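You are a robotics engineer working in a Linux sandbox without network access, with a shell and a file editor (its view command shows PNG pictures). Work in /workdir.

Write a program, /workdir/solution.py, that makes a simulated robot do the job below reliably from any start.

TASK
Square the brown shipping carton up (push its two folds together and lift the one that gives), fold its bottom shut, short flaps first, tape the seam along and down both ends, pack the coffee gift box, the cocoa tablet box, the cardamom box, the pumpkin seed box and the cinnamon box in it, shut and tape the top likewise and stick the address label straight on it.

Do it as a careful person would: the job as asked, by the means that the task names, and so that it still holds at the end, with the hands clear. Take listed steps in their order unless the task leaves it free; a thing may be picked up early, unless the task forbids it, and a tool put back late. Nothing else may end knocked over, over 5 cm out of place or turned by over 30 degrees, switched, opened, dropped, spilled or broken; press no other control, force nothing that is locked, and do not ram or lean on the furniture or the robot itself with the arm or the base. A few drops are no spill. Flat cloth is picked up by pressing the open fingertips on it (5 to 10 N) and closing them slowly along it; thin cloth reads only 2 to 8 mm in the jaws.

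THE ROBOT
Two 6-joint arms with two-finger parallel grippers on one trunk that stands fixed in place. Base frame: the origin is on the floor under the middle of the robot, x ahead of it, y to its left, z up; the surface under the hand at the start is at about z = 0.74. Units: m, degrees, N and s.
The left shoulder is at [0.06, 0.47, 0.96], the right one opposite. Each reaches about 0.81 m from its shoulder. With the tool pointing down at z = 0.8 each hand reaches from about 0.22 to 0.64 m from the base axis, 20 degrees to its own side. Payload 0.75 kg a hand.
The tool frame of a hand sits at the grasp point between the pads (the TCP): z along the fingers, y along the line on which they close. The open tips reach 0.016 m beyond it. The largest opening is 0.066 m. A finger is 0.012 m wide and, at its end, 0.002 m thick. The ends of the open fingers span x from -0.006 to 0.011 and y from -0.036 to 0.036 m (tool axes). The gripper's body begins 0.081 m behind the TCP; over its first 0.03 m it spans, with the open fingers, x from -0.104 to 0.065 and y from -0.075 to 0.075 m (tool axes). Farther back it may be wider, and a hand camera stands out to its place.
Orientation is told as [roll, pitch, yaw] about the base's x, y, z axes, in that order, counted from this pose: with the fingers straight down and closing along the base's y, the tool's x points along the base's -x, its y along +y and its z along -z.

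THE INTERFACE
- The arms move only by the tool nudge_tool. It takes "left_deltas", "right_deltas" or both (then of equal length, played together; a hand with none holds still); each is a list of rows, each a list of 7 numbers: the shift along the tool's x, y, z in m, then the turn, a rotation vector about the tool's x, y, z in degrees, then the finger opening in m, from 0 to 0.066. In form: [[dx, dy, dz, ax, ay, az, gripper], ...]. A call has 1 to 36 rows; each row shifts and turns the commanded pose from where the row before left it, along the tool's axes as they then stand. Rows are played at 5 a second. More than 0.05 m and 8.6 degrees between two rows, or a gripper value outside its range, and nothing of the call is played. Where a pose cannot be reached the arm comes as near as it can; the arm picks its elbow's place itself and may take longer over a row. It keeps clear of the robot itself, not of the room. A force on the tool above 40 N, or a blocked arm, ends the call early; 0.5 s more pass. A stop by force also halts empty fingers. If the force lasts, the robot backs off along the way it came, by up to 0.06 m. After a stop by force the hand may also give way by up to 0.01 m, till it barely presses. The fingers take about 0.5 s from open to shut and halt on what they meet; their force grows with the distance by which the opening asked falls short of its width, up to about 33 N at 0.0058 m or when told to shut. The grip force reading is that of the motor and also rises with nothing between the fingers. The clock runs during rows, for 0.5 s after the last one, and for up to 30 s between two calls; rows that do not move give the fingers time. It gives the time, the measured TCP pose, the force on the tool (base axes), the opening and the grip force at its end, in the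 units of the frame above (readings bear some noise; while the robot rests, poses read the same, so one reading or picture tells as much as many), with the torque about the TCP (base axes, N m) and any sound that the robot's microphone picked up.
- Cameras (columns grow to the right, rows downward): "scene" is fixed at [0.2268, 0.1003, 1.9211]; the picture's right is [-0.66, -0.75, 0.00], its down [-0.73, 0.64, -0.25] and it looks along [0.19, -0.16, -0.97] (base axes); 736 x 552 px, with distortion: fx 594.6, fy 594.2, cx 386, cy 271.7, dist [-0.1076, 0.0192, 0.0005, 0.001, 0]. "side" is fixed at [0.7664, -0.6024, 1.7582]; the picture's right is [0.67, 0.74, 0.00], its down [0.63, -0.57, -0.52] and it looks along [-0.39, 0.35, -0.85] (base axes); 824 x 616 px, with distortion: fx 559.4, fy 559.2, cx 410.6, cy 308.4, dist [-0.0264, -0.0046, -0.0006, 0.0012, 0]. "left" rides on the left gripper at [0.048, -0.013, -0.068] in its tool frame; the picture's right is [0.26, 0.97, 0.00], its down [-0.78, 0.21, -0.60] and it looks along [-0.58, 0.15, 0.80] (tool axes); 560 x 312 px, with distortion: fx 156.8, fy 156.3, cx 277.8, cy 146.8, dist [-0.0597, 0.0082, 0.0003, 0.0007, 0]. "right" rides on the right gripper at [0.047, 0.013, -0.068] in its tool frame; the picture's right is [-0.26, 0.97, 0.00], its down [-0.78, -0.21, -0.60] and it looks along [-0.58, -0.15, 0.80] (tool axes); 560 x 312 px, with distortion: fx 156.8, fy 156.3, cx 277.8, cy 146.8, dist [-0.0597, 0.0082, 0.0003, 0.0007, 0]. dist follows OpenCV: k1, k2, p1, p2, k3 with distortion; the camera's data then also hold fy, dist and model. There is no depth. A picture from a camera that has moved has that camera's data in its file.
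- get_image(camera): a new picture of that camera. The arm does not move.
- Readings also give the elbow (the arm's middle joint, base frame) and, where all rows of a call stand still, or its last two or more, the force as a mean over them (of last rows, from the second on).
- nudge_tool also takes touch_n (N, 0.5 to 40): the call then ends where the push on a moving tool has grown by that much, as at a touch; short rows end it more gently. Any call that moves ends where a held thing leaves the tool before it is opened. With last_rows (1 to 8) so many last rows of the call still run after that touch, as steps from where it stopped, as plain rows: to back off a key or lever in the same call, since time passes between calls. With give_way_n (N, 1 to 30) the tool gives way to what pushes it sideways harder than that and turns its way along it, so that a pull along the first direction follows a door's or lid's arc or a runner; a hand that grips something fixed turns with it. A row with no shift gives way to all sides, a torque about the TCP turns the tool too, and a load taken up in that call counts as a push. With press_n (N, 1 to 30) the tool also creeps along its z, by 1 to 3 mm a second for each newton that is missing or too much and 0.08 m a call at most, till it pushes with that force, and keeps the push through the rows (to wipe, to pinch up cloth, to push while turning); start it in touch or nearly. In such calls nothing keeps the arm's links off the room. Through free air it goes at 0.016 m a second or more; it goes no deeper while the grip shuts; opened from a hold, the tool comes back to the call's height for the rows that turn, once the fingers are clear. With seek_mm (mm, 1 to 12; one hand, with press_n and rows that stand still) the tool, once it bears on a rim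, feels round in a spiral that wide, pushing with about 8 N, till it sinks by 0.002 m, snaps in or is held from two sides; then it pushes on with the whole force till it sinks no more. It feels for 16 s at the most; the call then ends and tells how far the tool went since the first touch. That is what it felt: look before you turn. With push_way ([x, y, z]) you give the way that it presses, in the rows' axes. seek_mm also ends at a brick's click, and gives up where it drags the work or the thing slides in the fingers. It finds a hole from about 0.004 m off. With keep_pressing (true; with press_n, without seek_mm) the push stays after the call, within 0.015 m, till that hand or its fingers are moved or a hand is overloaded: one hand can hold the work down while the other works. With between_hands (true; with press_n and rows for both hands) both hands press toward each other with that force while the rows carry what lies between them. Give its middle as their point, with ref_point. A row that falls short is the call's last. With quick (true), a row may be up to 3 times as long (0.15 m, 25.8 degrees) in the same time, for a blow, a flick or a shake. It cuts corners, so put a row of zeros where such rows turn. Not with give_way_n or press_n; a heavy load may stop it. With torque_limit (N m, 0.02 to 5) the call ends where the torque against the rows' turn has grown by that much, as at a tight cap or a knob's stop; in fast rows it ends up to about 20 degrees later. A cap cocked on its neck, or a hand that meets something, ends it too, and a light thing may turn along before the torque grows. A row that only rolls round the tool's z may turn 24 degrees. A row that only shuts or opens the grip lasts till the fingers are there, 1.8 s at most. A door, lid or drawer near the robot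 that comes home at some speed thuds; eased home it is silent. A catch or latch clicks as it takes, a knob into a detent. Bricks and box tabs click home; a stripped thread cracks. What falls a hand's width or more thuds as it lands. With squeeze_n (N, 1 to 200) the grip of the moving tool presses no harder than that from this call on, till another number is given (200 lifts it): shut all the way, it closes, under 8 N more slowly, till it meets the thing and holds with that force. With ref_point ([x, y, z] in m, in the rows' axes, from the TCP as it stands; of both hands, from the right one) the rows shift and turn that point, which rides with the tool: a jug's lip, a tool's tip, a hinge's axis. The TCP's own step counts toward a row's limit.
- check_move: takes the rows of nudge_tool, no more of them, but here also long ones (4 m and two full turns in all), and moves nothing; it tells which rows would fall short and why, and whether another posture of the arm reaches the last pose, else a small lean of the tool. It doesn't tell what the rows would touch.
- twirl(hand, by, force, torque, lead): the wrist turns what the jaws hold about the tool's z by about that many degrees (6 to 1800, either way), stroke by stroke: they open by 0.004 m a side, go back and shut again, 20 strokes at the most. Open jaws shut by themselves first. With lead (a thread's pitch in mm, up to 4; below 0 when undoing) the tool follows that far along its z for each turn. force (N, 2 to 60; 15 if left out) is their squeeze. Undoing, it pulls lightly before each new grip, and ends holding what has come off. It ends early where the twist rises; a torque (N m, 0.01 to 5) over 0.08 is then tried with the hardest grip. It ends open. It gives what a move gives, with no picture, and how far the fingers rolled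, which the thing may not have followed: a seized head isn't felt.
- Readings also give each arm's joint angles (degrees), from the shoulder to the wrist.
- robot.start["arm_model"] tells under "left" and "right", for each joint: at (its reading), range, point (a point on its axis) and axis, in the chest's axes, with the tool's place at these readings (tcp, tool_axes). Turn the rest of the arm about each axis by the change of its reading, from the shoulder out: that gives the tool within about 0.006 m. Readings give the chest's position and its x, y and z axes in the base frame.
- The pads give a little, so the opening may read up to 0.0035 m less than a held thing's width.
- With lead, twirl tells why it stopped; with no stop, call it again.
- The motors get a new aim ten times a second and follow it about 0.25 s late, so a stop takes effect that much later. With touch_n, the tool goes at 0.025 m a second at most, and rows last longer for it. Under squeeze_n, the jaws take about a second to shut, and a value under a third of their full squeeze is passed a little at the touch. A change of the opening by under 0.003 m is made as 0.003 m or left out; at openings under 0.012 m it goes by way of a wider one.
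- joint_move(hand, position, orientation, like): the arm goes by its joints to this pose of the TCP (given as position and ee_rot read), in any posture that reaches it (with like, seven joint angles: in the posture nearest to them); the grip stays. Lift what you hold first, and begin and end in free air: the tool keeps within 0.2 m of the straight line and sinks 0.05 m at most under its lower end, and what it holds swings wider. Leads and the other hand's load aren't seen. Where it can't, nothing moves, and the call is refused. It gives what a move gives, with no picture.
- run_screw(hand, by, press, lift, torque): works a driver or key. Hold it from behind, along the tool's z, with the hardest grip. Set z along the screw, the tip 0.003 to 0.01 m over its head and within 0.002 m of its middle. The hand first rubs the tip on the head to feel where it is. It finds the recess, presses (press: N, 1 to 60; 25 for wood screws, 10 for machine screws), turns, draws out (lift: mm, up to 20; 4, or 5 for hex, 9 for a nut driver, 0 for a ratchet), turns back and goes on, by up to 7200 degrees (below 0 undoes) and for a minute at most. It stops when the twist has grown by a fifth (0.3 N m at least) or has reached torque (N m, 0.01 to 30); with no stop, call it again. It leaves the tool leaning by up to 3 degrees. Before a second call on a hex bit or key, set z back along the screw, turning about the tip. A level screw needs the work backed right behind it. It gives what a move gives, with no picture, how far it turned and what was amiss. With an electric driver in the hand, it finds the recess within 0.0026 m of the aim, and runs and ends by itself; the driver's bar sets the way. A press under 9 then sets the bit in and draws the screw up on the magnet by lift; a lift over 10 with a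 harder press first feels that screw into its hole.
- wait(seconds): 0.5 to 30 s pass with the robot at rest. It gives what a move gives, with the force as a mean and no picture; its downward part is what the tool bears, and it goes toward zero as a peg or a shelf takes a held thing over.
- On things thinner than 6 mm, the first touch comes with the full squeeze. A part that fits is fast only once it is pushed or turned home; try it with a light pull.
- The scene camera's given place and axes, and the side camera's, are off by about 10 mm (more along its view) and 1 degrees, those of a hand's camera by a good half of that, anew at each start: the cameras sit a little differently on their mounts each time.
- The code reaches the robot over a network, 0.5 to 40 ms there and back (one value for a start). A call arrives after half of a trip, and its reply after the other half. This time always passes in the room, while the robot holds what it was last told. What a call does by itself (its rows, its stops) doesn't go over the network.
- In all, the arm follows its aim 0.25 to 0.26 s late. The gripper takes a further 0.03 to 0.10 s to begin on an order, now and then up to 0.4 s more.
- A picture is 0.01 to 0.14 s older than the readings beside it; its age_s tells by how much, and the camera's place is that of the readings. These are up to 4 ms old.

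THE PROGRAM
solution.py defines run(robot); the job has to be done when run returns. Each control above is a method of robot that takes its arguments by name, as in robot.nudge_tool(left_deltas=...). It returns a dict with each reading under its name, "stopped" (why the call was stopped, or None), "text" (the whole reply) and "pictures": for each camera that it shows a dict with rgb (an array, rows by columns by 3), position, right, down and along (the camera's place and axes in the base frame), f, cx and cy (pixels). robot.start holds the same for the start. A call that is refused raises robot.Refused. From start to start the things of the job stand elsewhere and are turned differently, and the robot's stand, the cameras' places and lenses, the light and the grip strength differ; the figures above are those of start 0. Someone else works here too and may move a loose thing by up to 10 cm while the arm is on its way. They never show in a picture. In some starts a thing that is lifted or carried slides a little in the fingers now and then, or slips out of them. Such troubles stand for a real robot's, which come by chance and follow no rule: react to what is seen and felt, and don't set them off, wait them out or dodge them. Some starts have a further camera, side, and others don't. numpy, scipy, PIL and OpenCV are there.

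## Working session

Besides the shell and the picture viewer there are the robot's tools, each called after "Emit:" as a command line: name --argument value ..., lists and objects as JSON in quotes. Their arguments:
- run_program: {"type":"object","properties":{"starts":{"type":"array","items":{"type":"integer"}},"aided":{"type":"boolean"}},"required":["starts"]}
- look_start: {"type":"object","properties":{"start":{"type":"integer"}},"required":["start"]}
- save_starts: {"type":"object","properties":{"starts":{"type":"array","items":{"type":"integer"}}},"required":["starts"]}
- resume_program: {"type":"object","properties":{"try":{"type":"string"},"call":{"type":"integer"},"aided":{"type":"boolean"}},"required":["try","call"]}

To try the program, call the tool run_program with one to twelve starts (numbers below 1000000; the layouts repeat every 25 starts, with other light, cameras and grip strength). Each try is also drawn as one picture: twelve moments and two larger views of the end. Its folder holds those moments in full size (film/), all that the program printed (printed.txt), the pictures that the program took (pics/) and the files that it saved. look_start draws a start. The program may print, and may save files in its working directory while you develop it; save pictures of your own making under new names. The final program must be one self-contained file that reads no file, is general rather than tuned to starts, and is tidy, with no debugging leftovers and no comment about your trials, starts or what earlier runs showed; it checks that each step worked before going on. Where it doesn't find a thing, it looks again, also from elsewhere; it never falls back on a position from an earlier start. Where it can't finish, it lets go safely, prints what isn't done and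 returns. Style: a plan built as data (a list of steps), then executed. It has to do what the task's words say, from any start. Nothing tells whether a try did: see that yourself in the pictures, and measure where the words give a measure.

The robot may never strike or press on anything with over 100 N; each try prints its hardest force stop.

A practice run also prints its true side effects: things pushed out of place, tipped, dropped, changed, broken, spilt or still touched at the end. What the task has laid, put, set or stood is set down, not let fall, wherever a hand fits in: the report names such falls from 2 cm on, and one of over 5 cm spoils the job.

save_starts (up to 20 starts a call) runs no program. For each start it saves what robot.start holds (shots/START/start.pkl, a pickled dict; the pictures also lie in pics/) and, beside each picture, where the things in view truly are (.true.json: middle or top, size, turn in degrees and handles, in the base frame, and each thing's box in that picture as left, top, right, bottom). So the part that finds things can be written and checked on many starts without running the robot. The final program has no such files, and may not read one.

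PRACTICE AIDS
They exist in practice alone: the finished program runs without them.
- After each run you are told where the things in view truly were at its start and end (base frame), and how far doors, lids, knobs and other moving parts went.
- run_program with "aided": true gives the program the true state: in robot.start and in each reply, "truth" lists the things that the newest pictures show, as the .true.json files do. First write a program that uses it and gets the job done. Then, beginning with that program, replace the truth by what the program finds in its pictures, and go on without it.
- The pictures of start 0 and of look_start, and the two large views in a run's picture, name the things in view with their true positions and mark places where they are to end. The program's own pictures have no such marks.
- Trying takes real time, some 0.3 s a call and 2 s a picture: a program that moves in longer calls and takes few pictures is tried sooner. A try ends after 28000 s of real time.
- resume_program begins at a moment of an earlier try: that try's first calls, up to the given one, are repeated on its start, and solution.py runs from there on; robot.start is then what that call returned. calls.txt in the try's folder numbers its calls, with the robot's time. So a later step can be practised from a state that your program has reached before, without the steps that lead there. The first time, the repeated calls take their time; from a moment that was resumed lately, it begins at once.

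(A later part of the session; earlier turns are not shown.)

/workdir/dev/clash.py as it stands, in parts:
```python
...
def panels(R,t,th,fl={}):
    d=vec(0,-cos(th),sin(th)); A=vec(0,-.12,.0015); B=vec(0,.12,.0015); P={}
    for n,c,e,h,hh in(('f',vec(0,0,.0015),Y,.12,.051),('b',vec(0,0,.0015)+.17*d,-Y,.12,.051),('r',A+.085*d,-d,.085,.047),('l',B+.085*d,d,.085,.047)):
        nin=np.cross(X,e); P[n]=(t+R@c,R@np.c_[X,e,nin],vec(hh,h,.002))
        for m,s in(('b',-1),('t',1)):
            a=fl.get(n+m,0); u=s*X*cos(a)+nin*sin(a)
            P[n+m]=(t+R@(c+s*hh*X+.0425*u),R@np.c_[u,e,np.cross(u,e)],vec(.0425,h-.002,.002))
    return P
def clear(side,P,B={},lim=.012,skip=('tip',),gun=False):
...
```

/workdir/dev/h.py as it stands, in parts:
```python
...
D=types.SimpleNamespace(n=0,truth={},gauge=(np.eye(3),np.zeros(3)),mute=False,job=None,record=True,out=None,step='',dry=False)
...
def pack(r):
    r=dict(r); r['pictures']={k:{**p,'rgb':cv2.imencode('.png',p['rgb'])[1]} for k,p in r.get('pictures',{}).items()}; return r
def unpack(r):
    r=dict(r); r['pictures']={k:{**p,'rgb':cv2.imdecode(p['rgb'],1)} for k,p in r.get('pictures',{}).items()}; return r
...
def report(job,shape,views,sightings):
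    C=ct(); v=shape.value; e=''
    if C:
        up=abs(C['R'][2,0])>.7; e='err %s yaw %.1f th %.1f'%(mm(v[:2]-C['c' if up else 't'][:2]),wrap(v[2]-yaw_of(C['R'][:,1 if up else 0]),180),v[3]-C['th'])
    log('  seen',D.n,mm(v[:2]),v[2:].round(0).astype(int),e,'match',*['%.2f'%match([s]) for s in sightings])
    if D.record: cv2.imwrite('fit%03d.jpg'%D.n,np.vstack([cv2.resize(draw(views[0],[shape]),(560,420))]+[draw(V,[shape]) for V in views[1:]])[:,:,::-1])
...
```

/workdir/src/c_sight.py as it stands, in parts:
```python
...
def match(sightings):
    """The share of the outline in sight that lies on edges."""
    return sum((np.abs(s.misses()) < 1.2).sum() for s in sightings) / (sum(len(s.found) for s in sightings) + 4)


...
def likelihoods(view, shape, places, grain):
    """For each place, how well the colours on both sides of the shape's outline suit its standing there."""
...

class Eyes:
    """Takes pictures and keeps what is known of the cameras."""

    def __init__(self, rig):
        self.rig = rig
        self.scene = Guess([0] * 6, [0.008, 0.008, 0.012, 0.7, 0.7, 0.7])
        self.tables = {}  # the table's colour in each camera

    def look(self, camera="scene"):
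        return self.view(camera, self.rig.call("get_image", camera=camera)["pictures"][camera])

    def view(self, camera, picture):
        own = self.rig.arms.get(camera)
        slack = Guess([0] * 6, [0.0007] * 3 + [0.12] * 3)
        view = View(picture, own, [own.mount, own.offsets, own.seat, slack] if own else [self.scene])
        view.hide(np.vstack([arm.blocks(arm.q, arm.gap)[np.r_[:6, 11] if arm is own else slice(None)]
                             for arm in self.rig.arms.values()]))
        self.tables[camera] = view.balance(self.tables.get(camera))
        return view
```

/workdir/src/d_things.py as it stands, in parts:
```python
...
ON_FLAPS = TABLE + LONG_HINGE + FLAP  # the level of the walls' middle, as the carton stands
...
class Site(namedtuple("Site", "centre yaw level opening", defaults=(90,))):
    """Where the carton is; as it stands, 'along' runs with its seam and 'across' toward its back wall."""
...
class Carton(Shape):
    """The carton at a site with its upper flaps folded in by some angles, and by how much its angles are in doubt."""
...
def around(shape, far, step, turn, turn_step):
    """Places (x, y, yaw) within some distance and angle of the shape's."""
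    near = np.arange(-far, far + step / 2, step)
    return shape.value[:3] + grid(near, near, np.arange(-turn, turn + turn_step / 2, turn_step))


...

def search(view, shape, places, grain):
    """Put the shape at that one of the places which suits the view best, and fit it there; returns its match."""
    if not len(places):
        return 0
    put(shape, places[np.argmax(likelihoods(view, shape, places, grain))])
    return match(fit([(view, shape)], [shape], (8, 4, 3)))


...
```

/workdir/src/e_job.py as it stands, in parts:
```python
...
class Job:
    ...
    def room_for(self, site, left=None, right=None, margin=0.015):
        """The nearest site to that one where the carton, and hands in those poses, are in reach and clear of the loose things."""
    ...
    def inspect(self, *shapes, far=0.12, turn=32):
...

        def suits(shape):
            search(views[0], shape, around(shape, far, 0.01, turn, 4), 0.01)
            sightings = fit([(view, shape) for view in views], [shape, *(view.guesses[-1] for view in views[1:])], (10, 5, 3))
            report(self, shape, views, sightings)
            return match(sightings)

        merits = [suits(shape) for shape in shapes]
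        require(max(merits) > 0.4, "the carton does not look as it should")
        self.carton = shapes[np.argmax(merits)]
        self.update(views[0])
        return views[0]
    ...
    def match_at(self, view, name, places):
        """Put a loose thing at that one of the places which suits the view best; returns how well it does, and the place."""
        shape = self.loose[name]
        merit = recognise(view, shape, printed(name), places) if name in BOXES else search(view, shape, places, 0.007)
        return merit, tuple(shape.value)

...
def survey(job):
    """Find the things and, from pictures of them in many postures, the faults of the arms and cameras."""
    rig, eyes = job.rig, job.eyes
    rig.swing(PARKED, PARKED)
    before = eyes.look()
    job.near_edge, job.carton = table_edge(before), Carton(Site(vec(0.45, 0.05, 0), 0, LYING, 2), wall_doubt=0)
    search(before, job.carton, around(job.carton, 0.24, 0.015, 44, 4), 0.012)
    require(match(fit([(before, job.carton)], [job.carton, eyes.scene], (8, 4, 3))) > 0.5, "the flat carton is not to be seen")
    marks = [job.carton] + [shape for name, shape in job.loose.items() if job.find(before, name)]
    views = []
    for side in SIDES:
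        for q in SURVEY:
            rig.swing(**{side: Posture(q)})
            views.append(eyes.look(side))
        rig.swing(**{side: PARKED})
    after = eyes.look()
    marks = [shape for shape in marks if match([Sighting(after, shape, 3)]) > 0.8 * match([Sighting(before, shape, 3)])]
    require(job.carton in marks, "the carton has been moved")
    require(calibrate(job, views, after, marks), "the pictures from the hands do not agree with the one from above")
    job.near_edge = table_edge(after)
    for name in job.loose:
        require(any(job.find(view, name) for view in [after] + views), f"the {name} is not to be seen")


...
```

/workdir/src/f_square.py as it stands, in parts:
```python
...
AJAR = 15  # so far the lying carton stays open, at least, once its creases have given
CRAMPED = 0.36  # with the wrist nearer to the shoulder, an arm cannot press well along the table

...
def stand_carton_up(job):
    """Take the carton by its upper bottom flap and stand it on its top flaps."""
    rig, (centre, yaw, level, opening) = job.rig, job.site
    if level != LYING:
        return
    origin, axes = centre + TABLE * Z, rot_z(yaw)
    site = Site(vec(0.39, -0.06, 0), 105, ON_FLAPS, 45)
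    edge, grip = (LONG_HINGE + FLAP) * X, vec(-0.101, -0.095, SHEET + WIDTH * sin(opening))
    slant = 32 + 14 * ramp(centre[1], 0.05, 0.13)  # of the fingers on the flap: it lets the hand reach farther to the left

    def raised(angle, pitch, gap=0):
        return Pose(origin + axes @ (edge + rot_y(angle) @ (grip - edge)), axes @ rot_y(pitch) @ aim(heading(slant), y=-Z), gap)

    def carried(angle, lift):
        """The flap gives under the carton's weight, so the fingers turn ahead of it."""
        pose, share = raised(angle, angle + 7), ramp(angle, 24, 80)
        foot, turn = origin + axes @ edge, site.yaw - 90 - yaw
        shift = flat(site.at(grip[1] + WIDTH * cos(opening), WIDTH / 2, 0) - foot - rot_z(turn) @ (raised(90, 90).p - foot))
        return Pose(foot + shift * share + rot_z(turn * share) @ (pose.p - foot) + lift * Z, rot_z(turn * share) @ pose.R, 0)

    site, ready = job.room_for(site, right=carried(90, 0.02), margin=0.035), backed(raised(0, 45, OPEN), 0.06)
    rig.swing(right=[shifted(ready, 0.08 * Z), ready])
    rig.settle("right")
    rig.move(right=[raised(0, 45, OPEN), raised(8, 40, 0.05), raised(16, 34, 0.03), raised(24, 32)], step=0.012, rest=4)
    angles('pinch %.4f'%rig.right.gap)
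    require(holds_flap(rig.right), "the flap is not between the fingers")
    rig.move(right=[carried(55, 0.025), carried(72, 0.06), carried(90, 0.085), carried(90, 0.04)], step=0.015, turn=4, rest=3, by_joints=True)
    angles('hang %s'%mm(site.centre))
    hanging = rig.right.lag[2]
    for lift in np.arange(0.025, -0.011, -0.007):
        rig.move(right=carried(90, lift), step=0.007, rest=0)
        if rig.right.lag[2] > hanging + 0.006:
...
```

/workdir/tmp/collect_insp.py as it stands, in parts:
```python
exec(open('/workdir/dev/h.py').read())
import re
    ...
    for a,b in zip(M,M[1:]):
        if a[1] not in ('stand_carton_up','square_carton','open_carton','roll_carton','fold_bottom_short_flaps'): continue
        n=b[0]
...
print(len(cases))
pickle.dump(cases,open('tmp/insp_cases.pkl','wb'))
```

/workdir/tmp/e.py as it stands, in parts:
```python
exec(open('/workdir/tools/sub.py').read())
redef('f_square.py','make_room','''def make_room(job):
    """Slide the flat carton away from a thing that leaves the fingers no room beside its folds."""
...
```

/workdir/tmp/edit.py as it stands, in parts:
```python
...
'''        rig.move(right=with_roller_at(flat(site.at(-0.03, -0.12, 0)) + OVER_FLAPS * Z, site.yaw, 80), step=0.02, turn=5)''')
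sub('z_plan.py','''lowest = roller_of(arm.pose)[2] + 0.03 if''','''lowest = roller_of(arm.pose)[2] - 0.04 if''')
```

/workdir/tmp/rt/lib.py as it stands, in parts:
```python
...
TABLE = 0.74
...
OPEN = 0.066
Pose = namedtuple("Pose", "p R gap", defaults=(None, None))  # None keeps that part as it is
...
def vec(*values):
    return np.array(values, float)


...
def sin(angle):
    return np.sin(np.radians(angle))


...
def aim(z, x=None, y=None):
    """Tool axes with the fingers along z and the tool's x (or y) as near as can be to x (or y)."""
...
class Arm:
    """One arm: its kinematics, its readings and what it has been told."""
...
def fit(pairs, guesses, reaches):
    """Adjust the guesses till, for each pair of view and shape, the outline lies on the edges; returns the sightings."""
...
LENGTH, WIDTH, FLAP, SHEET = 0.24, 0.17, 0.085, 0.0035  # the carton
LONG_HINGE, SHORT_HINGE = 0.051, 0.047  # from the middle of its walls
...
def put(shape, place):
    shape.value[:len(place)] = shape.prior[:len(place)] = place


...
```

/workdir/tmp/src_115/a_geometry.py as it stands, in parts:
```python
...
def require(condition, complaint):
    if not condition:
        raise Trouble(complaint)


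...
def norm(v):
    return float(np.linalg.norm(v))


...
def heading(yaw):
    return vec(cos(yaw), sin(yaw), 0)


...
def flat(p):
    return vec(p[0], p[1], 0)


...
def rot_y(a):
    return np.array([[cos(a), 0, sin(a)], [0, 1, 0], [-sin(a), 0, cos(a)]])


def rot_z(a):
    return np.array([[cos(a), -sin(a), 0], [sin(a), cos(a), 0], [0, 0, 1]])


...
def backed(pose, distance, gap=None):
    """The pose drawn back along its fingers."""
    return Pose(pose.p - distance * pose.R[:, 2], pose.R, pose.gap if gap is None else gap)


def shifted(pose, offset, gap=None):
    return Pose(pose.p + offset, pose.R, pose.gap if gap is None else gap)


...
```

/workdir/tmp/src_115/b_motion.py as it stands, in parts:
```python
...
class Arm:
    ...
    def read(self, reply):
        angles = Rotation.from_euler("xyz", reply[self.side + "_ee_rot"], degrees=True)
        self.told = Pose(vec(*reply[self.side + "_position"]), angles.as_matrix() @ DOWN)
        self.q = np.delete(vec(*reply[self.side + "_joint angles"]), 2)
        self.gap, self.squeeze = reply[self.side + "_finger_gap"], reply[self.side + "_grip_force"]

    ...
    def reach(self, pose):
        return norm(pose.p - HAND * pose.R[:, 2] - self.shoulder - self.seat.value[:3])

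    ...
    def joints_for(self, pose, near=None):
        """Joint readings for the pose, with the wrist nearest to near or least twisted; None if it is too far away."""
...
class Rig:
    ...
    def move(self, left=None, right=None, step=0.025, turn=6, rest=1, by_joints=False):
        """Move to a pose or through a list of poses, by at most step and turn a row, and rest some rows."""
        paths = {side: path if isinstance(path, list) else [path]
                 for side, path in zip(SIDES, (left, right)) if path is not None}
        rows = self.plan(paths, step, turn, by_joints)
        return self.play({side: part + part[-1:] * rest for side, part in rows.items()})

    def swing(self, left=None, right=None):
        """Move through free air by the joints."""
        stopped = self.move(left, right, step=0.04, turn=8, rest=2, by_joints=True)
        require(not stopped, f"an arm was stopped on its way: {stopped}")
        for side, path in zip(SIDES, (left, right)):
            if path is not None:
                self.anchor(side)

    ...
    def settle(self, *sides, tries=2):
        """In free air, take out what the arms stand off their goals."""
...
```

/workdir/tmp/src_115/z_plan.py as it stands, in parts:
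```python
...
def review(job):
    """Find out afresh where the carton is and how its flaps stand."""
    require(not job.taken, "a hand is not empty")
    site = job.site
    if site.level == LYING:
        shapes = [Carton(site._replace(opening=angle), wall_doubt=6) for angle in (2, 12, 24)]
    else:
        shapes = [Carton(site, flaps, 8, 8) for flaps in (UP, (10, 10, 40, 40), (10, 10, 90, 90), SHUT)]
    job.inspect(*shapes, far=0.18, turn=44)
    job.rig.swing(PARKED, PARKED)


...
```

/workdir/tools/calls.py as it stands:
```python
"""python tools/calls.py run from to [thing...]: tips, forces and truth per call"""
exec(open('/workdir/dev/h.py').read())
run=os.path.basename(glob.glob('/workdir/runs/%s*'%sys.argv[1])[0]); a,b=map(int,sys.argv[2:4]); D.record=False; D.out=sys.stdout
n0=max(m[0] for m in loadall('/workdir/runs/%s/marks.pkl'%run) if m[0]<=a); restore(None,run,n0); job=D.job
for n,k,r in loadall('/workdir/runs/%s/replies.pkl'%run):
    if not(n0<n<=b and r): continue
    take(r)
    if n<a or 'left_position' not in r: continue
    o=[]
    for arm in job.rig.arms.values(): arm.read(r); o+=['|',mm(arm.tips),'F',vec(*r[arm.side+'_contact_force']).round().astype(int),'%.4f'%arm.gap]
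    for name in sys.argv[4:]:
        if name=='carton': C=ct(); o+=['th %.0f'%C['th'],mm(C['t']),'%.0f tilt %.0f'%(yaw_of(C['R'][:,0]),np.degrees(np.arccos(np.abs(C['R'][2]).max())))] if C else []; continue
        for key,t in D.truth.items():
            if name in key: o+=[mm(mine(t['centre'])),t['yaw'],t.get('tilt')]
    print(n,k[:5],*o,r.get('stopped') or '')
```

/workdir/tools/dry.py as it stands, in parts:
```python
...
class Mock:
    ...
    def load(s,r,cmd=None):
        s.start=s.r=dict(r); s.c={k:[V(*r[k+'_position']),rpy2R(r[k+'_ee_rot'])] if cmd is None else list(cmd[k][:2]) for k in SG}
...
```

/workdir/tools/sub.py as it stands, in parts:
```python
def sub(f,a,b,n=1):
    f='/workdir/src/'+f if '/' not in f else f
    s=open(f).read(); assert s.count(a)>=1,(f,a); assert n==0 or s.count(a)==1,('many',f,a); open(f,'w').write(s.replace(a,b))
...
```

```bash
cd /workdir; cat > tmp/ev_insp.py <<'EOF'
exec(open('/workdir/dev/h.py').read())
D.record=False; D.out=sys.stdout
cases=pickle.load(open('tmp/insp_cases.pkl','rb')); rng=np.random.default_rng(0)
part=int(sys.argv[1])
def variant(k,views,shape,far=.12,turn=32):
    places=around(shape,far,0.01,turn,4)
    if k==0: search(views[0],shape,places,0.01)
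    else:
        put(shape,places[np.argmax(sum(likelihoods(v,shape,places,0.01) for v in views))])
        if k==2: fit([(v,shape) for v in views],[shape],(14,))
    return match(fit([(v,shape) for v in views],[shape,*(v.guesses[-1] for v in views[1:])],(10,5,3)))
for run,step,n,blob,P,level,val in cases[part::2]:
    job,_,_=pickle.loads(blob); o=[]
    dv=rng.uniform(-1,1,4)*(.06,.06,12,10 if step in('stand_carton_up','square_carton','open_carton') else 0)
    for k in (0,1,2):
        views=[job.eyes.view(c,unpack({'pictures':{c:p}})['pictures'][c]) for c,p in P]
        v=val.copy(); v[:4]+=dv
        sh=Carton(Site(flat(v),v[2],level,v[3]),np.round(v[4:]/90)*90,wall_doubt=8 if dv[3] else 3)
        t=time.process_time(); m=variant(k,views,sh)
        e=sh.value-val; bad=norm(e[:2])>.008 or abs(e[2])>3 or abs(e[3])>4
        o.append('%.2f%s %.1fs'%(m,' BAD %s'%(e[:4]*(1000,1000,1,1)).round() if bad else '',time.process_time()-t))
    if any('BAD' in x for x in o) or step=='stand_carton_up': print(run,step[:8],'th%.0f'%val[3],*o,sep=' | ',flush=True)
EOF
python tmp/ev_insp.py 0 > tmp/e0.txt & python tmp/ev_insp.py 1 > tmp/e1.txt; wait; cat tmp/e0.txt tmp/e1.txt
```

```text
113_start11 | stand_ca | th47 | 0.66 1.2s | 0.66 1.0s | 0.66 0.8s
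114_start11 | stand_ca | th47 | 0.63 0.6s | 0.63 0.9s | 0.63 1.1s
114_start16 | stand_ca | th48 | 0.70 0.6s | 0.70 0.7s | 0.71 1.1s
114_start17 | stand_ca | th44 | 0.59 0.6s | 0.59 0.8s | 0.59 1.0s
114_start18 | stand_ca | th44 | 0.72 0.6s | 0.71 0.9s | 0.75 1.0s
114_start19 | stand_ca | th47 | 0.65 0.5s | 0.34 BAD [ 2. -4. -8. -4.] 0.9s | 0.61 1.0s
114_start20 | stand_ca | th48 | 0.53 0.5s | 0.54 0.9s | 0.54 0.9s
116_start11 | stand_ca | th47 | 0.67 0.5s | 0.66 0.9s | 0.66 0.9s
116_start13 | stand_ca | th36 | 0.63 0.6s | 0.31 BAD [  2.  -5. -12.  -4.] 0.9s | 0.67 1.0s
116_start17 | stand_ca | th44 | 0.60 0.5s | 0.60 1.4s | 0.60 1.0s
116_start20 | stand_ca | th48 | 0.55 0.7s | 0.55 0.9s | 0.55 0.9s
116_start22 | stand_ca | th47 | 0.56 0.6s | 0.58 1.1s | 0.59 1.0s
116_start4 | stand_ca | th46 | 0.71 0.5s | 0.71 0.9s | 0.71 0.9s
117_start0 | stand_ca | th47 | 0.65 0.5s | 0.67 0.9s | 0.61 1.1s
117_start1 | stand_ca | th46 | 0.58 0.5s | 0.58 1.1s | 0.59 1.0s
117_start21 | stand_ca | th46 | 0.58 0.5s | 0.58 0.9s | 0.58 1.0s
117_start23 | stand_ca | th44 | 0.67 0.5s | 0.66 1.0s | 0.67 0.9s
117_start5 | stand_ca | th35 | 0.26 BAD [  23. -104.    2.    4.] 0.6s | 0.67 1.0s | 0.67 1.1s
117_start7 | stand_ca | th45 | 0.56 0.5s | 0.23 BAD [  60. -127.    8.    0.] 0.9s | 0.26 BAD [  47. -113.    3.    7.] 0.8s
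```

```bash
cd /workdir; for d in runs/10[6-9]_* runs/11*; do [ -f $d/log.txt ] && grep -B2 -A2 "^pinch" $d/log.txt | tr -s ' ' | awk -v d=$(basename $d) '/^done/{a=$0} /^pinch/{p=$0} /^hang/{h=$0} /^up/{print d,"|",a,"|",p,"|",h,"|",$0}' | sed -E 's/ lag [^|]*//g; s/done [0-9]+s [0-9]+//; s/ tilt=0 roll=90//; s/roll=[0-9]+//g; s/hang \[[^]]*\]//; s/ tilt=0//' ; done | cut -c1-230
```

```text
111_start24 |  th=29 o [463 146 742] yaw=-1.2| pinch 0.0027 50 th=23 o [488 157 794] yaw=-0.4 tilt=24  bb=-7|  51 th=46 c [339 54 896] yaw=99.5 tilt=11  bb=-6| up 0.025 52 th=46 c [339 54 891] yaw=100.0 tilt=11  bb=-6
111_start3 |  th=28 o [472 16 742] yaw=-0.3| pinch 0.0024 50 th=22 o [505 28 795] yaw=-0.3 tilt=24  bb=-7|  51 th=44 c [373 -77 896] yaw=102.8 tilt=2  bb=-6| up 0.011 54 th=43 c [371 -80 878] yaw=104.3 tilt=2  bb=-5
111_start6 |  th=30 o [427 25 742] yaw=5.0| pinch 0.0026 50 th=23 o [452 38 797] yaw=4.8 tilt=25  bb=-7|  51 th=46 c [372 -67 903] yaw=103.2 tilt=2  bb=-6| up 0.004 55 th=46 c [373 -71 877] yaw=104.6 tilt=1  bb=-6
111_start8 |  th=28 o [440 40 742] yaw=0.7| pinch 0.0024 62 th=22 o [463 53 794] yaw=1.7 tilt=24  bb=-8|  63 th=46 c [397 -41 901] yaw=102.3 tilt=9  bb=-7| up 0.011 66 th=44 c [396 -42 884] yaw=103.8 tilt=6  bb=-6
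112_start10 |  th=29 o [465 5 742] yaw=-0.3| pinch 0.0025 51 th=24 o [491 15 793] yaw=-0.2 tilt=24  bb=-7|  52 th=46 c [374 -80 901] yaw=103.1 tilt=2  bb=-7| up 0.004 56 th=46 c [373 -85 878] yaw=104.2 tilt=1  bb=-5
112_start11 |  th=32 o [428 165 742] yaw=2.9| pinch 0.0026 50 th=23 o [462 182 794] yaw=3.1 tilt=24  bb=-8|  51 th=40 c [329 -8 900] yaw=105.1 tilt=14  bb=-16 bt=-6| up 0.025 52 th=40 c [327 -7 899] yaw=105.3 tilt=13  bb=-15 bt=-1
112_start12 |  th=30 o [464 153 742] yaw=-0.5| pinch 0.0024 50 th=22 o [494 164 794] yaw=-0.1 tilt=24  bb=-8|  51 th=45 c [341 49 891] yaw=99.8 tilt=11  bb=-7| up 0.025 52 th=44 c [340 50 888] yaw=100.8 tilt=9  bb=-6
112_start14 |  th=29 o [468 53 742] yaw=-0.2| pinch 0.0026 50 th=22 o [495 66 798] yaw=1.2 tilt=25  bb=-5|  51 th=45 c [360 -53 902] yaw=102.3 tilt=3 | up 0.011 54 th=45 c [357 -56 881] yaw=104.2 tilt=3 
112_start15 |  th=30 o [465 90 742] yaw=-1.3| pinch 0.0026 50 th=22 o [488 105 798] yaw=-0.2 tilt=26  bb=-5|  51 th=44 c [332 -28 898] yaw=101.9 tilt=1  bb=-4| up 0.011 54 th=44 c [333 -32 879] yaw=103.4 tilt=2  bb=-4
112_start9 |  th=28 o [433 20 742] yaw=3.7| pinch 0.0025 61 th=23 o [456 30 795] yaw=4.2 tilt=24  bb=-7|  62 th=45 c [372 -71 900] yaw=102.9 tilt=1  bb=-6| up 0.004 66 th=45 c [373 -75 878] yaw=103.7 tilt=2  bb=-5
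113_start11 |  | pinch 0.0026 51 th=19 o [455 194 805] yaw=7.6 tilt=27  bb=-4|  52 th=48 c [324 90 901] yaw=99.8 tilt=9 | up 0.025 53 th=48 c [322 90 899] yaw=100.6 tilt=8 
114_start11 |  th=29 o [439 109 742] yaw=0.7| pinch 0.0026 71 th=22 o [469 125 795] yaw=1.8 tilt=24  bb=-8|  72 th=48 c [332 87 895] yaw=99.0 tilt=8  bb=-6| up 0.025 73 th=48 c [331 86 889] yaw=99.5 tilt=8  bb=-6
114_start16 |  th=30 o [409 13 742] yaw=16.3| pinch 0.0025 51 th=22 o [432 36 798] yaw=15.9 tilt=26  bb=-6|  52 th=49 c [370 -63 903] yaw=102.7 tilt=5  bb=-5| up 0.004 56 th=49 c [368 -72 878] yaw=104.1 tilt=2  bb=-5
114_start17 |  th=28 o [490 33 742] yaw=-4.4| pinch 0.0026 48 th=20 o [520 44 799] yaw=-4.2 tilt=26  bb=-5|  49 th=44 c [372 -71 898] yaw=102.4 tilt=1  bb=-4| up 0.011 52 th=44 c [372 -74 880] yaw=103.4 tilt=3  bb=-4
114_start18 |  th=27 o [477 51 742] yaw=-0.7| pinch 0.0026 50 th=23 o [508 59 796] yaw=-0.8 tilt=25  bb=-6|  51 th=45 c [376 -69 903] yaw=102.6 tilt=1  bb=-5| up 0.004 55 th=45 c [374 -76 879] yaw=103.8 tilt=2  bb=-4
114_start19 |  th=29 o [478 76 742] yaw=4.7| pinch 0.0025 50 th=22 o [503 90 797] yaw=5.7 tilt=25  bb=-6|  51 th=47 c [356 -39 905] yaw=105.1 tilt=2  bb=-5| up 0.004 55 th=47 c [354 -40 878] yaw=105.7 tilt=1  bb=-5
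114_start20 |  th=31 o [465 109 742] yaw=-0.5| pinch 0.0026 51 th=23 o [502 126 800] yaw=0.7 tilt=26  bb=-4|  52 th=48 c [326 -45 901] yaw=104.6 tilt=2 | up 0.011 55 th=48 c [326 -43 879] yaw=104.8 tilt=2 
116_start11 |  th=31 o [436 157 742] yaw=-1.8| pinch 0.0026 62 th=20 o [479 178 800] yaw=-1.4 tilt=27  bb=-4|  63 th=47 c [326 89 894] yaw=99.9 tilt=5 | up 0.011 66 th=47 c [326 77 876] yaw=101.2 
116_start13 |  th=29 o [453 -44 742] yaw=-18.1| pinch 0.0027 63 th=28 o [478 -44 787] yaw=-16.2 tilt=21  bb=-9 rt=4|  65 th=38 c [376 -64 902] yaw=102.7 tilt=3  bb=-5| up 0.004 69 th=38 c [376 -69 878] yaw=103.5 tilt=2  bb=-5
116_start17 |  th=27 o [484 34 742] yaw=-4.5| pinch 0.0026 48 th=21 o [515 43 796] yaw=-4.5 tilt=25  bb=-6|  49 th=44 c [376 -66 900] yaw=102.1 tilt=1  bb=-4| up 0.004 53 th=44 c [374 -72 879] yaw=103.4 tilt=2  bb=-4
116_start20 |  th=31 o [465 112 742] yaw=-0.2| pinch 0.0026 51 th=22 o [491 130 800] yaw=0.7 tilt=27  bb=-4|  52 th=48 c [345 -1 904] yaw=103.7 tilt=3 | up 0.004 56 th=48 c [346 -2 880] yaw=104.1 tilt=4 
116_start22 |  th=30 o [482 121 742] yaw=-3.2| pinch 0.0025 51 th=24 o [512 134 792] yaw=-1.9 tilt=24  bb=-8|  52 th=48 c [393 -21 894] yaw=100.5 tilt=5  bb=-6| up 0.018 54 th=48 c [393 -24 882] yaw=101.6 tilt=4  bb=-6
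116_start4 |  th=29 o [469 123 742] yaw=-1.5| pinch 0.0025 63 th=23 o [491 145 797] yaw=3.9 tilt=24  bb=-7|  64 th=47 c [338 8 904] yaw=104.2 tilt=6  bb=-6| up 0.018 66 th=47 c [337 7 889] yaw=104.5 tilt=5  bb=-6
117_start0 |  th=28 o [463 -43 742] yaw=-0.2| pinch 0.0024 51 th=24 o [488 -33 795] yaw=-0.1 tilt=24  bb=-7|  52 th=47 c [369 -80 904] yaw=104.3 tilt=1  bb=-6| up 0.004 56 th=47 c [370 -82 877] yaw=104.9 tilt=1  bb=-6
117_start1 |  th=29 o [442 2 742] yaw=-0.7| pinch 0.0027 51 th=22 o [467 16 801] yaw=-0.8 tilt=27  bb=-4|  52 th=46 c [ 382 -100 910] yaw=103.5 tilt=2 | up -0.003 57 th=46 c [ 382 -104 882] yaw=104.6 tilt=4 
117_start21 |  th=30 o [459 146 742] yaw=-0.3| pinch 0.0025 51 th=22 o [491 165 796] yaw=1.2 tilt=25  bb=-6|  52 th=47 c [337 41 899] yaw=102.2 tilt=4  bb=-5| up 0.018 54 th=47 c [337 40 885] yaw=103.2 tilt=3  bb=-5
117_start23 |  th=28 o [459 17 742] yaw=0.8| pinch 0.0028 51 th=20 o [489 31 800] yaw=0.2 tilt=27  bb=-4|  52 th=44 c [368 -61 906] yaw=104.1 tilt=2 | up 0.004 56 th=44 c [367 -66 880] yaw=105.3 tilt=4 
117_start5 |  STALE th=24 o [497 144 742] yaw=0.5| pinch 0.0026 66 th=13 o [528 163 799] yaw=2.1 tilt=26  bb=-5|  67 th=42 c [386 70 902] yaw=96.3 tilt=11 | up 0.004 71 th=35 c [392 56 876] yaw=97.8 
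117_start7 |  th=28 o [517 -41 742] yaw=0.5| pinch 0.0025 49 th=23 o [543 -29 793] yaw=-0.0 tilt=24  bb=-7|  50 th=46 c [378 -81 903] yaw=104.2 tilt=3  bb=-6| up 0.004 54 th=45 c [375 -85 877] yaw=106.1  bb=-6
```

```bash
cd /workdir; cat src/a_geometry.py | sed -n 1,154p; cat dev/clash.py
```

```text
"""Assembles a flat shipping carton, packs five boxes in it, tapes it shut and labels it.

Lengths are in metres and angles in degrees, in the robot's base frame.
"""
import re
from collections import namedtuple
from functools import partial

import cv2
import numpy as np
from scipy import ndimage
from scipy.optimize import least_squares
from scipy.spatial import cKDTree
from scipy.spatial.transform import Rotation

# --------------------------------------------------------------------------- geometry

X, Y, Z = np.eye(3)
DOWN = np.diag([-1.0, 1.0, -1.0])  # tool axes with the fingers straight down
TABLE = 0.74
TIP = 0.016  # the fingertips reach this far beyond the tool's centre point
OPEN = 0.066

Pose = namedtuple("Pose", "p R gap", defaults=(None, None))  # None keeps that part as it is


class Trouble(Exception):
    """A step did not work."""


def require(condition, complaint):
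    if not condition:
        raise Trouble(complaint)


def vec(*values):
    return np.array(values, float)


def norm(v):
    return float(np.linalg.norm(v))


def unit(v):
    return np.asarray(v, float) / norm(v)


def sin(angle):
    return np.sin(np.radians(angle))


def cos(angle):
    return np.cos(np.radians(angle))


def tan(angle):
    return np.tan(np.radians(angle))


def wrap(angle, period=360):
    return (angle + period / 2) % period - period / 2


def heading(yaw):
    return vec(cos(yaw), sin(yaw), 0)


def yaw_of(v):
    return float(np.degrees(np.arctan2(v[1], v[0])))


def flat(p):
    return vec(p[0], p[1], 0)


def rot_x(a):
    return np.array([[1, 0, 0], [0, cos(a), -sin(a)], [0, sin(a), cos(a)]])


def rot_y(a):
    return np.array([[cos(a), 0, sin(a)], [0, 1, 0], [-sin(a), 0, cos(a)]])


def rot_z(a):
    return np.array([[cos(a), -sin(a), 0], [sin(a), cos(a), 0], [0, 0, 1]])


def rotvec(R):
    return Rotation.from_matrix(R).as_rotvec(degrees=True)


def rotation(v):
    return cv2.Rodrigues(np.radians(np.asarray(v, float)))[0]


def aim(z, x=None, y=None):
    """Tool axes with the fingers along z and the tool's x (or y) as near as can be to x (or y)."""
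    z = unit(z)
    if y is None:
        y = np.cross(z, x)
    y = unit(y - z * (z @ y))
    return np.column_stack([np.cross(y, z), y, z])


def pointing(yaw, pitch, flip=1):
    """Tool axes pointing toward yaw and pitch below level, the fingers side by side."""
    return aim(heading(yaw) * cos(pitch) - Z * sin(pitch), y=flip * heading(yaw + 90))


def tips_at(point, R, gap=None):
    return Pose(point - TIP * R[:, 2], R, gap)


def backed(pose, distance, gap=None):
    """The pose drawn back along its fingers."""
    return Pose(pose.p - distance * pose.R[:, 2], pose.R, pose.gap if gap is None else gap)


def shifted(pose, offset, gap=None):
    return Pose(pose.p + offset, pose.R, pose.gap if gap is None else gap)


def between(a, b, share):
    return Pose(a.p + (b.p - a.p) * share, a.R @ rotation(rotvec(a.R.T @ b.R) * share), b.gap)


def ramp(value, low, high):
    return np.clip((value - low) / (high - low), 0, 1)


def grid(*ranges):
    return np.stack(np.meshgrid(*ranges, indexing="ij"), -1).reshape(-1, len(ranges))


def block(centre, axes, half):
    """A cuboid as four rows: its centre and its three half edges."""
    return np.vstack([centre, (axes * half).T])


def span(low, high):
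    return block(np.add(low, high) / 2, np.eye(3), np.abs(np.subtract(high, low)) / 2)


def placed(blocks, origin, axes):
    blocks = np.asarray(blocks) @ axes.T
    blocks[:, 0] += origin
    return blocks


class Guess:
    """Numbers that pictures are to pin down, and how far off they may be beforehand."""

    def __init__(self, value, spread):
        self.value, self.prior, self.spread = vec(*value), vec(*value), vec(*spread)
"""clearance checks (new library)"""
def boxpts(x0,x1,y0,y1,z0,z1,h=.012):
    a=[np.linspace(u,v,max(2,int((v-u)/h)+2)) for u,v in((x0,x1),(y0,y1),(z0,z1))]
    G=np.stack(np.meshgrid(*a,indexing='ij'),-1); m=np.ones(G.shape[:3],bool); m[1:-1,1:-1,1:-1]=0; return G[m]
def hand_parts(s,g):
    F=[]
    for z in np.arange(.016,-.082,-.008):
        w=min(.029,.006+(.016-z)*.33); o=min(.027,.002+(.016-z)*.4)
        F+=[(x,k*(g/2+y),z) for x in(-w,0,w) for y in(0,o) for k in(-1,1)]
    F=np.array(F)
    return dict(tip=F[F[:,2]>-.012],finger=F[F[:,2]<=-.012],rail=boxpts(-.025,.025,-.075,.075,-.107,-.081),motor=boxpts(-.045,.03,-.027,.027,-.225,-.1),
      d405=boxpts(-.113,-.04,-.023,.023,-.145,-.098),cam=boxpts(.03,.065,min(0,.03*s),max(0,.03*s),-.1,-.075))
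def gunpts():
    a=np.radians(np.arange(0,360,15)); ring=lambda c,r:np.array([(c[0]+r*np.cos(t),c[1]+r*np.sin(t),z) for t in a for z in(-.028,0,.028)])
    P=np.vstack([boxpts(-.0625,.0625,-.015,.015,-.012,.012),ring((.124,.024),.054),ring((.23,-.028),.02),boxpts(.06,.24,-.04,0,-.028,.028)])
    return (P-vec(.045,0,0))@(DOWN@rot_z(180))
def body(arm,P,gun=False):
    D={n:P.p+X_@P.R.T for n,X_ in hand_parts(arm.sign,.066 if P.gap is None else P.gap).items()}
    q=arm.joints_for(P)
    if q is not None:
        e,w,_=arm.links(q)[0]; u=unit(w-e); a=unit(np.cross(u,vec(.3,.5,.8))); b=np.cross(u,a)
        D['fore']=np.array([p+.035*(a*cos(t)+b*sin(t)) for p in np.linspace(e,w,16) for t in range(0,360,45)])
    if gun: D['gun']=P.p+gunpts()@P.R.T
    return D
def gap2(L,R,gun=False):
    A=body(Arm('left'),L); B=body(Arm('right'),R,gun); best=(9,'','')
    for n,x in A.items():
        T=cKDTree(x)
        for m,y in B.items(): best=min(best,(T.query(y)[0].min(),n,m))
    return '%.0f %s-%s'%(best[0]*1000,*best[1:])
def boxdist(X_,b):
    d=np.abs((X_-b[0])@b[1])-b[2]; return np.linalg.norm(np.maximum(d,0),axis=1)+np.minimum(d.max(1),0)
FIX={'table':(vec(.65,0,.70),np.eye(3),vec(.43,1,.04)),'plate':(vec(-.1,0,.80),np.eye(3),vec(.27,.7,.03))}
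def panels(R,t,th,fl={}):
    d=vec(0,-cos(th),sin(th)); A=vec(0,-.12,.0015); B=vec(0,.12,.0015); P={}
    for n,c,e,h,hh in(('f',vec(0,0,.0015),Y,.12,.051),('b',vec(0,0,.0015)+.17*d,-Y,.12,.051),('r',A+.085*d,-d,.085,.047),('l',B+.085*d,d,.085,.047)):
        nin=np.cross(X,e); P[n]=(t+R@c,R@np.c_[X,e,nin],vec(hh,h,.002))
        for m,s in(('b',-1),('t',1)):
            a=fl.get(n+m,0); u=s*X*cos(a)+nin*sin(a)
            P[n+m]=(t+R@(c+s*hh*X+.0425*u),R@np.c_[u,e,np.cross(u,e)],vec(.0425,h-.002,.002))
    return P
def clear(side,P,B={},lim=.012,skip=('tip',),gun=False):
    arm=Arm(side); q=arm.joints_for(P); out=[]
    if q is None: return ['UNREACH']
    if not within_limits(q,3): out.append('LIMIT%s'%q.round(0))
    for n,x in body(arm,P,gun).items():
        if n in skip: continue
        for m,b in {**B,**FIX}.items():
            d=boxdist(x,b).min()
            if d<lim: out.append('%s-%s:%.0f'%(n,m,d*1000))
    return out
```

```bash
cd /workdir; cat > tmp/pinchclear.py <<'EOF'
exec(open('/workdir/dev/h.py').read())
def test(centre,yaw,opening,slant,stages):
    origin, axes = centre + TABLE * Z, rot_z(yaw)
    edge, grip = (LONG_HINGE + FLAP) * X, vec(-0.101, -0.095, SHEET + WIDTH * sin(opening))
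    def raised(angle, pitch, gap=0):
        return Pose(origin + axes @ (edge + rot_y(angle) @ (grip - edge)), axes @ rot_y(pitch) @ aim(heading(slant), y=-Z), gap)
    a=Arm('right')
    for ang,p,g,b in stages:
        P=backed(raised(ang,p,g),b); R=axes@rot_y(ang); t=origin+axes@(edge-rot_y(ang)@edge)
        print(slant,ang,p,b,'reach %.3f'%a.reach(P),a.joints_for(P).round(0),clear('right',P,panels(R,t,opening),lim=.012,skip=()))
for s in (32,46): test(vec(.492,.139,0),2,31,s,[(0,45,OPEN,.06),(0,45,OPEN,.03),(0,45,OPEN,0),(8,40,.05,0),(16,34,.03,0)])
EOF
python tmp/pinchclear.py; python tools/calls.py 117_start5 47 52 2>&1 | cut -c1-250 | head -30; ls runs/117_start5/film | head -20
```

```text
32 0 45 0.06 reach 0.412 [  63.   28.  106.   71.  -17. -120.] []
32 0 45 0.03 reach 0.434 [  62.   34.  100.   71.  -16. -121.] ['tip-bb:6', 'finger-bb:10']
32 0 45 0 reach 0.456 [  61.   39.   94.   73.  -15. -123.] ['tip-bb:9', 'finger-bb:5', 'cam-bb:6']
32 8 40 0 reach 0.459 [  61.   37.   93.   73.  -17. -127.] ['tip-bb:10', 'finger-bb:3', 'cam-bb:0']
32 16 34 0 reach 0.464 [  60.   36.   91.   70.  -20. -128.] ['tip-bb:6', 'finger-bb:0', 'cam-bb:-0']
46 0 45 0.06 reach 0.384 [ 56.  29. 113.  -3. -22. -52.] ['tip-bb:7']
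46 0 45 0.03 reach 0.411 [ 56.  34. 106.  -3. -21. -52.] ['tip-bb:5', 'finger-bb:6', 'cam-bb:4']
46 0 45 0 reach 0.437 [ 56.  39.  99.  -3. -19. -52.] ['tip-bb:8', 'finger-bb:5', 'cam-bb:-2']
46 8 40 0 reach 0.440 [ 56.  37.  98.   1. -18. -59.] ['tip-bb:9', 'finger-bb:3', 'rail-bb:9', 'cam-bb:-1']
46 16 34 0 reach 0.447 [ 55.  35.  96.   4. -19. -67.] ['tip-bb:5', 'finger-bb:1', 'rail-bb:7', 'cam-bb:-2', 'cam-rb:9']
48 nudge | [ 290  308 1072] F [ 5 -3  2] 0.0660 | [373  14 852] F [2 1 4] 0.0660 
49 nudge | [ 289  308 1072] F [ 4 -3  0] 0.0660 | [371   7 847] F [ 7  8 -5] 0.0660 
50 nudge | [ 289  308 1072] F [ 4 -3  1] 0.0660 | [373   7 853] F [-1  0 -6] 0.0660 
51 nudge | [ 289  308 1072] F [ 5 -3  0] 0.0660 | [464  51 916] F [-1  0 -7] 0.0000 
52 nudge | [ 289  308 1072] F [ 4 -2  1] 0.0660 | [464  51 917] F [ 1  2 -6] 0.0000 
00_0s.png
01_26s.png
02_43s.png
03_68s.png
04_84s.png
05_97s.png
06_122s.png
07_134s.png
08_158s.png
09_195s.png
10_209s.png
11_228s.png
```

```bash
cd /workdir; cat > tmp/ed.py <<'EOF'
exec(open('/workdir/tools/sub.py').read())
sub('c_sight.py','''class Eyes:''','''class Eyes:''')
sub('d_things.py','''def search(view, shape, places, grain):
    """Put the shape at that one of the places which suits the view best, and fit it there; returns its match."""
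    if not len(places):
        return 0
    put(shape, places[np.argmax(likelihoods(view, shape, places, grain))])
    return match(fit([(view, shape)], [shape], (8, 4, 3)))
''','''def search(views, shape, places, grain, reaches=(8, 4, 3)):
    """Put the shape at that one of the places which suits the views best, and fit it there; returns its match."""
    if not len(places):
        return 0
    put(shape, places[np.argmax(sum(likelihoods(view, shape, places, grain) for view in views))])
    return match(fit([(view, shape) for view in views], [shape], reaches))
''')
sub('e_job.py','''        def suits(shape):
            search(views[0], shape, around(shape, far, 0.01, turn, 4), 0.01)
            sightings = fit([(view, shape) for view in views], [shape, *(view.guesses[-1] for view in views[1:])], (10, 5, 3))
            report(self, shape, views, sightings)
            return match(sightings)

        merits = [suits(shape) for shape in shapes]
        require(max(merits) > 0.4, "the carton does not look as it should")
        self.carton = shapes[np.argmax(merits)]
''','''        def fitted(shape, searched, reaches):
            search(searched, shape, around(shape, far, 0.01, turn, 4), 0.01, reaches)
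            sightings = fit([(view, shape) for view in views], [shape, *(view.guesses[-1] for view in views[1:])], (10, 5, 3))
            report(self, shape, views, sightings)
            return match(sightings), shape

        fits = [fitted(deepcopy(shape), views[:1], (8, 4, 3)) for shape in shapes]
        if max(merit for merit, _ in fits) < 0.52:
            fits += [fitted(deepcopy(shape), searched, (14,)) for shape in shapes for searched in (views, views[1:])]
        merit, shape = max(fits, key=lambda pair: pair[0])
        require(merit > 0.4, "the carton does not look as it should")
        self.carton = shape
''')
sub('e_job.py','search(view, shape, places, 0.007)','search([view], shape, places, 0.007)')
sub('e_job.py','search(before, job.carton,','search([before], job.carton,')
sub('a_geometry.py','from functools import partial\n','from copy import deepcopy\nfrom functools import partial\n')
sub('f_square.py','''    site = Site(vec(0.39, -0.06, 0), 105, ON_FLAPS, 45)
    edge,''','''    site = FIRST_SITE
    edge,''')
sub('f_square.py','''CRAMPED = 0.36''','''FIRST_SITE = Site(vec(0.39, -0.06, 0), 105, ON_FLAPS, 45)  # where it is stood up
CRAMPED = 0.36''')
sub('f_square.py','''    site, ready = job.room_for(site, right=carried(90, 0.02), margin=0.035), backed(raised(0, 45, OPEN), 0.06)
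    rig.swing(right=[shifted(ready, 0.08 * Z), ready])
    rig.settle("right")
    rig.move(right=[raised(0, 45, OPEN), raised(8''','''    site, astride = job.room_for(site, right=carried(90, 0.02), margin=0.035), shifted(raised(0, 45, OPEN), -0.012 * axes[:, 0])
    rig.swing(right=[shifted(backed(astride, 0.06), 0.08 * Z), backed(astride, 0.06)])
    rig.settle("right")
    rig.move(right=[astride, raised(8''')
sub('z_plan.py','''for angle in (2, 12, 24)]
''','''for angle in (2, 12, 24)] + [Carton(FIRST_SITE, wall_doubt=12)]
''')
EOF
python tmp/ed.py; grep -n "search(" src/*.py dev/*.py tools/*.py | cut -c1-160; awk '/MARK .* take_gun/{n++} n==2' runs/117_start1/log.txt | tr -s ' ' | cut -c1-190 | head -70
```

```text
src/b_motion.py:288:                at = re.search(r"row (\d+)", stopped)
src/d_things.py:155:def search(views, shape, places, grain, reaches=(8, 4, 3)):
src/e_job.py:54:            search(searched, shape, around(shape, far, 0.01, turn, 4), 0.01, reaches)
src/e_job.py:81:        merit = recognise(view, shape, printed(name), places) if name in BOXES else search([view], shape, places, 0.007)
src/e_job.py:134:    search([before], job.carton, around(job.carton, 0.24, 0.015, 44, 4), 0.012)
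dev/core0.py:92:                m=re.search(r'row (\d+)',r['stopped']); j=i+(int(m.group(1)) if m else 36)
tools/far.py:13:                k=re.search(r'want (\[.*?\]) (\d+) true (\[.*?\]) al (\d+) ax (\[.*?\]) lag (\[.*?\]) slid (\[.*?\]).* rips (\d+)',x)
tools/sub.py:7:    f='/workdir/src/'+f; s=open(f).read(); i=s.index('def %s('%name); m=re.search(r'\n\n\n',s[i:])
MARK 356 take_gun
 confirm 361 tape hand 0.79
 over 361 tape [ 461 -415] -7 err [ 2 -2] 1.0
shut 364 roller in hand [184 27 -4] turn [ 0. 0.1 -0.6] gap 0.0218 lag [-1 0 -2] [ 6 36 95 1 50 -167]
rolled 365 roller in hand [177 25 -6] turn [0.6 3.5 0.2] gap 0.0218 lag [-1 0 1] [ -31 34 109 72 104 -172]
up 367 roller in hand [177 27 -7] turn [0.6 3.6 0.9] gap 0.0218 lag [-1 1 0] [ -31 24 109 75 107 -161]
high 369 roller in hand [178 35 27] turn [-1.1 -6.2 0.4] gap 0.0218 lag [ 0 -1 -1] [20 0 65 2 26 -2]
low 372 roller in hand [179 34 23] turn [-1. -5.6 0.2] gap 0.0218 lag [-1 1 -4] [ 20 0 118 0 -28 0]
done 1s 372 th=92 c [420 -49 792] yaw=-18.0 tilt=0 roll=180 fb=90 rb=90 bt=90 ft=90 rt=90 lag [ 3 -12 31] [-1 1 -4]
MARK 372 tape_far_end
 seen 376 [419 -48] [162 88 90 90 90 90] err [-2 0] yaw 0.3 th -4.3 match 0.96
measured [179 30 24] ['0.50', '0.59'] 377 roller in hand [179 31 23] turn [-1. -5.7 0.7] gap 0.0218 lag [ 0 1 -5] [ 19 37 69 -81 -52 68]
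 379 want [-139 20] 84 true [-139 -6 19] al 79 ax [-2 1] lag [-11 -5 -9] slid [-2 0] -0.3 fl 90 90 90 rips 1
 380 want [-139 38] 83 true [-138 -6 34] al 79 ax [-2 1] lag [-11 -5 -9] slid [-2 0] -0.3 fl 90 90 90 rips 0
 381 want [-139 56] 82 true [-137 -7 51] al 78 ax [-2 1] lag [-11 -6 -11] slid [-2 0] -0.3 fl 90 90 90 rips 1
 382 want [-116 90] 83 true [-117 -1 82] al 82 ax [-2 0] lag [-3 2 -9] slid [-2 0] -0.3 fl 90 90 90 rips 0
 seen 383 [418 -48] [162 88 90 90 90 90] err [-2 1] yaw 0.2 th -4.3 match 0.86
measured [189 27 26] ['0.78', '0.56'] 384 roller in hand [188 28 24] turn [-1.2 -6.3 -0.2] gap 0.0218 lag [ 3 1 -9] [ 24 25 88 -76 -48 57]
 385 want [-116 70] 80 true [-113 -6 70] al 80 ax [-1 -1] lag [-3 1 10] slid [-2 0] -0.2 fl 90 90 90 rips 1
 386 want [-90 70] 76 true [-85 -7 70] al 77 ax [-1 0] lag [-3 -1 8] slid [-2 0] -0.2 fl 90 90 90 rips 1
done 1s 386 th=92 c [420 -49 792] yaw=-18.0 tilt=0 roll=180 fb=90 rb=90 bt=90 ft=90 rt=90 lag [ 3 -12 31] [ 3 -2 8]
MARK 386 tape_seam
 390 want [-60 70] 69.0 true [-49 -7 71] al 71 ax [-1 0] lag [-3 -1 8] slid [-2 0] -0.2 fl 90 90 90 rips 2
 391 want [-29 70] 62.0 true [-21 -9 71] al 63 ax [0 0] lag [-3 -1 9] slid [-2 0] -0.2 fl 90 90 90 rips 1
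 392 want [ 2 70] 55.0 true [11 -9 70] al 57 ax [0 1] lag [-3 0 9] slid [-2 0] -0.2 fl 90 90 90 rips 2
 393 want [33 70] 48.0 true [ 42 -11 70] al 50 ax [0 1] lag [-2 0 10] slid [-2 0] -0.2 fl 90 90 90 rips 1
 394 want [64 70] 41.0 true [ 66 -10 70] al 41 ax [-1 1] lag [-3 0 7] slid [-2 0] -0.2 fl 90 90 90 rips 2
 395 want [95 70] 34.0 true [ 95 -14 69] al 33 ax [-1 2] lag [-3 -2 4] slid [-2 0] -0.2 fl 90 90 90 rips 1
 seen 396 [419 -49] [162 87 90 90 90 90] err [-1 0] yaw 0.5 th -4.6 match 0.76
done 1s 396 th=92 c [420 -49 792] yaw=-18.1 tilt=0 roll=180 bb=90 bt=90 ft=90 lt=90 rt=90 lag [ 8 -2 23] [ 3 -3 4]
MARK 396 tape_near_end
 397 want [145 60] 30 true [163 -16 39] al 37 ax [0 2] lag [-3 -3 -4] slid [-1 0] -0.5 fl 90 90 90 rips 1
 398 want [139 38] 30 true [141 -14 26] al 35 ax [0 1] lag [ 1 -1 -1] slid [-1 0] -0.5 fl 90 90 90 rips 0
 399 want [139 38] 30 true [139 -16 23] al 35 ax [1 1] lag [ 6 -2 1] slid [-1 0] -0.5 fl 90 90 90 rips 0
 400 want [139 38] 30 true [140 -16 24] al 35 ax [1 1] lag [ 7 -2 1] slid [-1 0] -0.5 fl 90 90 90 rips 0
 401 want [139 38] 30 true [140 -16 23] al 35 ax [1 1] lag [ 9 -2 0] slid [-1 0] -0.5 fl 90 90 90 rips 0
 402 want [139 22] 30 true [141 -19 9] al 34 ax [1 1] lag [10 -2 1] slid [-3 1] -0.1 fl 90 90 90 rips 0
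 403 want [139 6] 30 true [140 -18 -5] al 34 ax [1 1] lag [10 -2 1] slid [-3 1] -0.1 fl 90 90 90 rips 0
 404 want [139 18] 38 true [141 -22 2] al 42 ax [2 3] lag [ 3 -3 -8] slid [-3 0] -0.1 fl 90 90 90 rips 0
 405 want [139 15] 46 true [141 -20 3] al 49 ax [2 2] lag [ 2 -1 -5] slid [-3 0] -0.1 fl 90 90 90 rips 0
SND 406 snap
 406 want [139 12] 52 true [142 -20 3] al 55 ax [2 3] lag [ 4 -2 -4] slid [-3 0] -0.1 fl 90 90 90 rips 0
done 0s 408 th=92 c [422 -49 792] yaw=-17.6 tilt=0 roll=180 bb=90 bt=90 ft=90 lt=90 rt=90 lag [ 3 2 -3] [ 1 -2 -8]
MARK 408 put_gun_back
over 415 roller in hand [195 30 13] turn [-0.5 -3.2 1.5] gap 0.0218 lag [-1 0 0] [ -31 24 109 75 107 -160]
laid 417 roller in hand [200 29 -6] turn [0.1 0.4 0.2] gap 0.0218 lag [ 0 1 -3] [ 6 35 97 1 49 -167]
done 0s 420 STALE th=92 c [422 -49 792] yaw=-17.5 tilt=0 roll=180 fb=90 lb=90 bt=90 ft=90 lt=90 rt=90 lag [-2 4 2] [-1 -1 1]
MARK 420 check_tape
 seen 421 [419 -48] [162 87 90 90 90 90] err [-3 1] yaw -0.1 th -4.5 match 0.81
 orange [0.24 0.23 0.23 0.22 0.22 0.22 0.22 0.22 0.21 0.21 0.19 0.18]
 orange [0. 0.01 0.01 0.16]
 orange [0.22 0.2 0.2 0.21]
TROUBLE 425 check_tape the tape does not run down both ends
at 425 STALE th=92 c [422 -49 792] yaw=-17.6 tilt=0 roll=180 lb=90 rb=90 ft=90 lt=90 rt=90 lag [0 4 4] [0 0 1]
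PRINT Trouble: the tape does not run down both ends
MARK 425 let_go
done 0s 426 STALE th=92 c [422 -49 792] yaw=-17.6 tilt=0 roll=180 lb=90 rb=90 ft=90 lt=90 rt=90 lag [0 4 4] [0 0 1]
MARK 426 review
 seen 430 [418 -49] [162 88 4 5 17 8] err [-3 0] yaw -0.0 th -4.0 match 0.72 0.56 0.49
 seen 430 [419 -48] [162 88 6 5 52 36] err [-3 1] yaw -0.1 th -4.1 match 0.79 0.59 0.55
 seen 430 [419 -48] [162 88 4 5 90 89] err [-3 1] yaw -0.1 th -4.3 match 0.79 0.60 0.55
 seen 430 [419 -49] [162 88 90 89 87 89] err [-3 1] yaw 0.1 th -4.3 match 0.82 0.86 0.95
done 6s 431 STALE th=92 c [422 -49 792] yaw=-17.6 tilt=0 roll=180 fb=90 bt=90 ft=90 lt=90 rt=90 lag [0 2 4] [-2 0 1]
MARK 431 move_carton
done 0s 431 STALE th=92 c [422 -49 792] yaw=-17.6 tilt=0 roll=180 fb=90 bt=90 ft=90 lt=90 rt=90 lag [0 2 4] [-2 0 1]
MARK 431 fold_top_short_flaps
done 0s 431 STALE th=92 c [422 -49 792] yaw=-17.6 tilt=0 roll=180 fb=90 bt=90 ft=90 lt=90 rt=90 lag [0 2 4] [-2 0 1]
MARK 431 fold_long_flaps
long 435 th=92 c [422 -49 792] yaw=-17.6 tilt=0 roll=180 fb=90 rb=90 bt=90 ft=90 lt=90 rt=90 lag [-3 -1 9] [3 2 9]
tips [ 1 -11 5]
```

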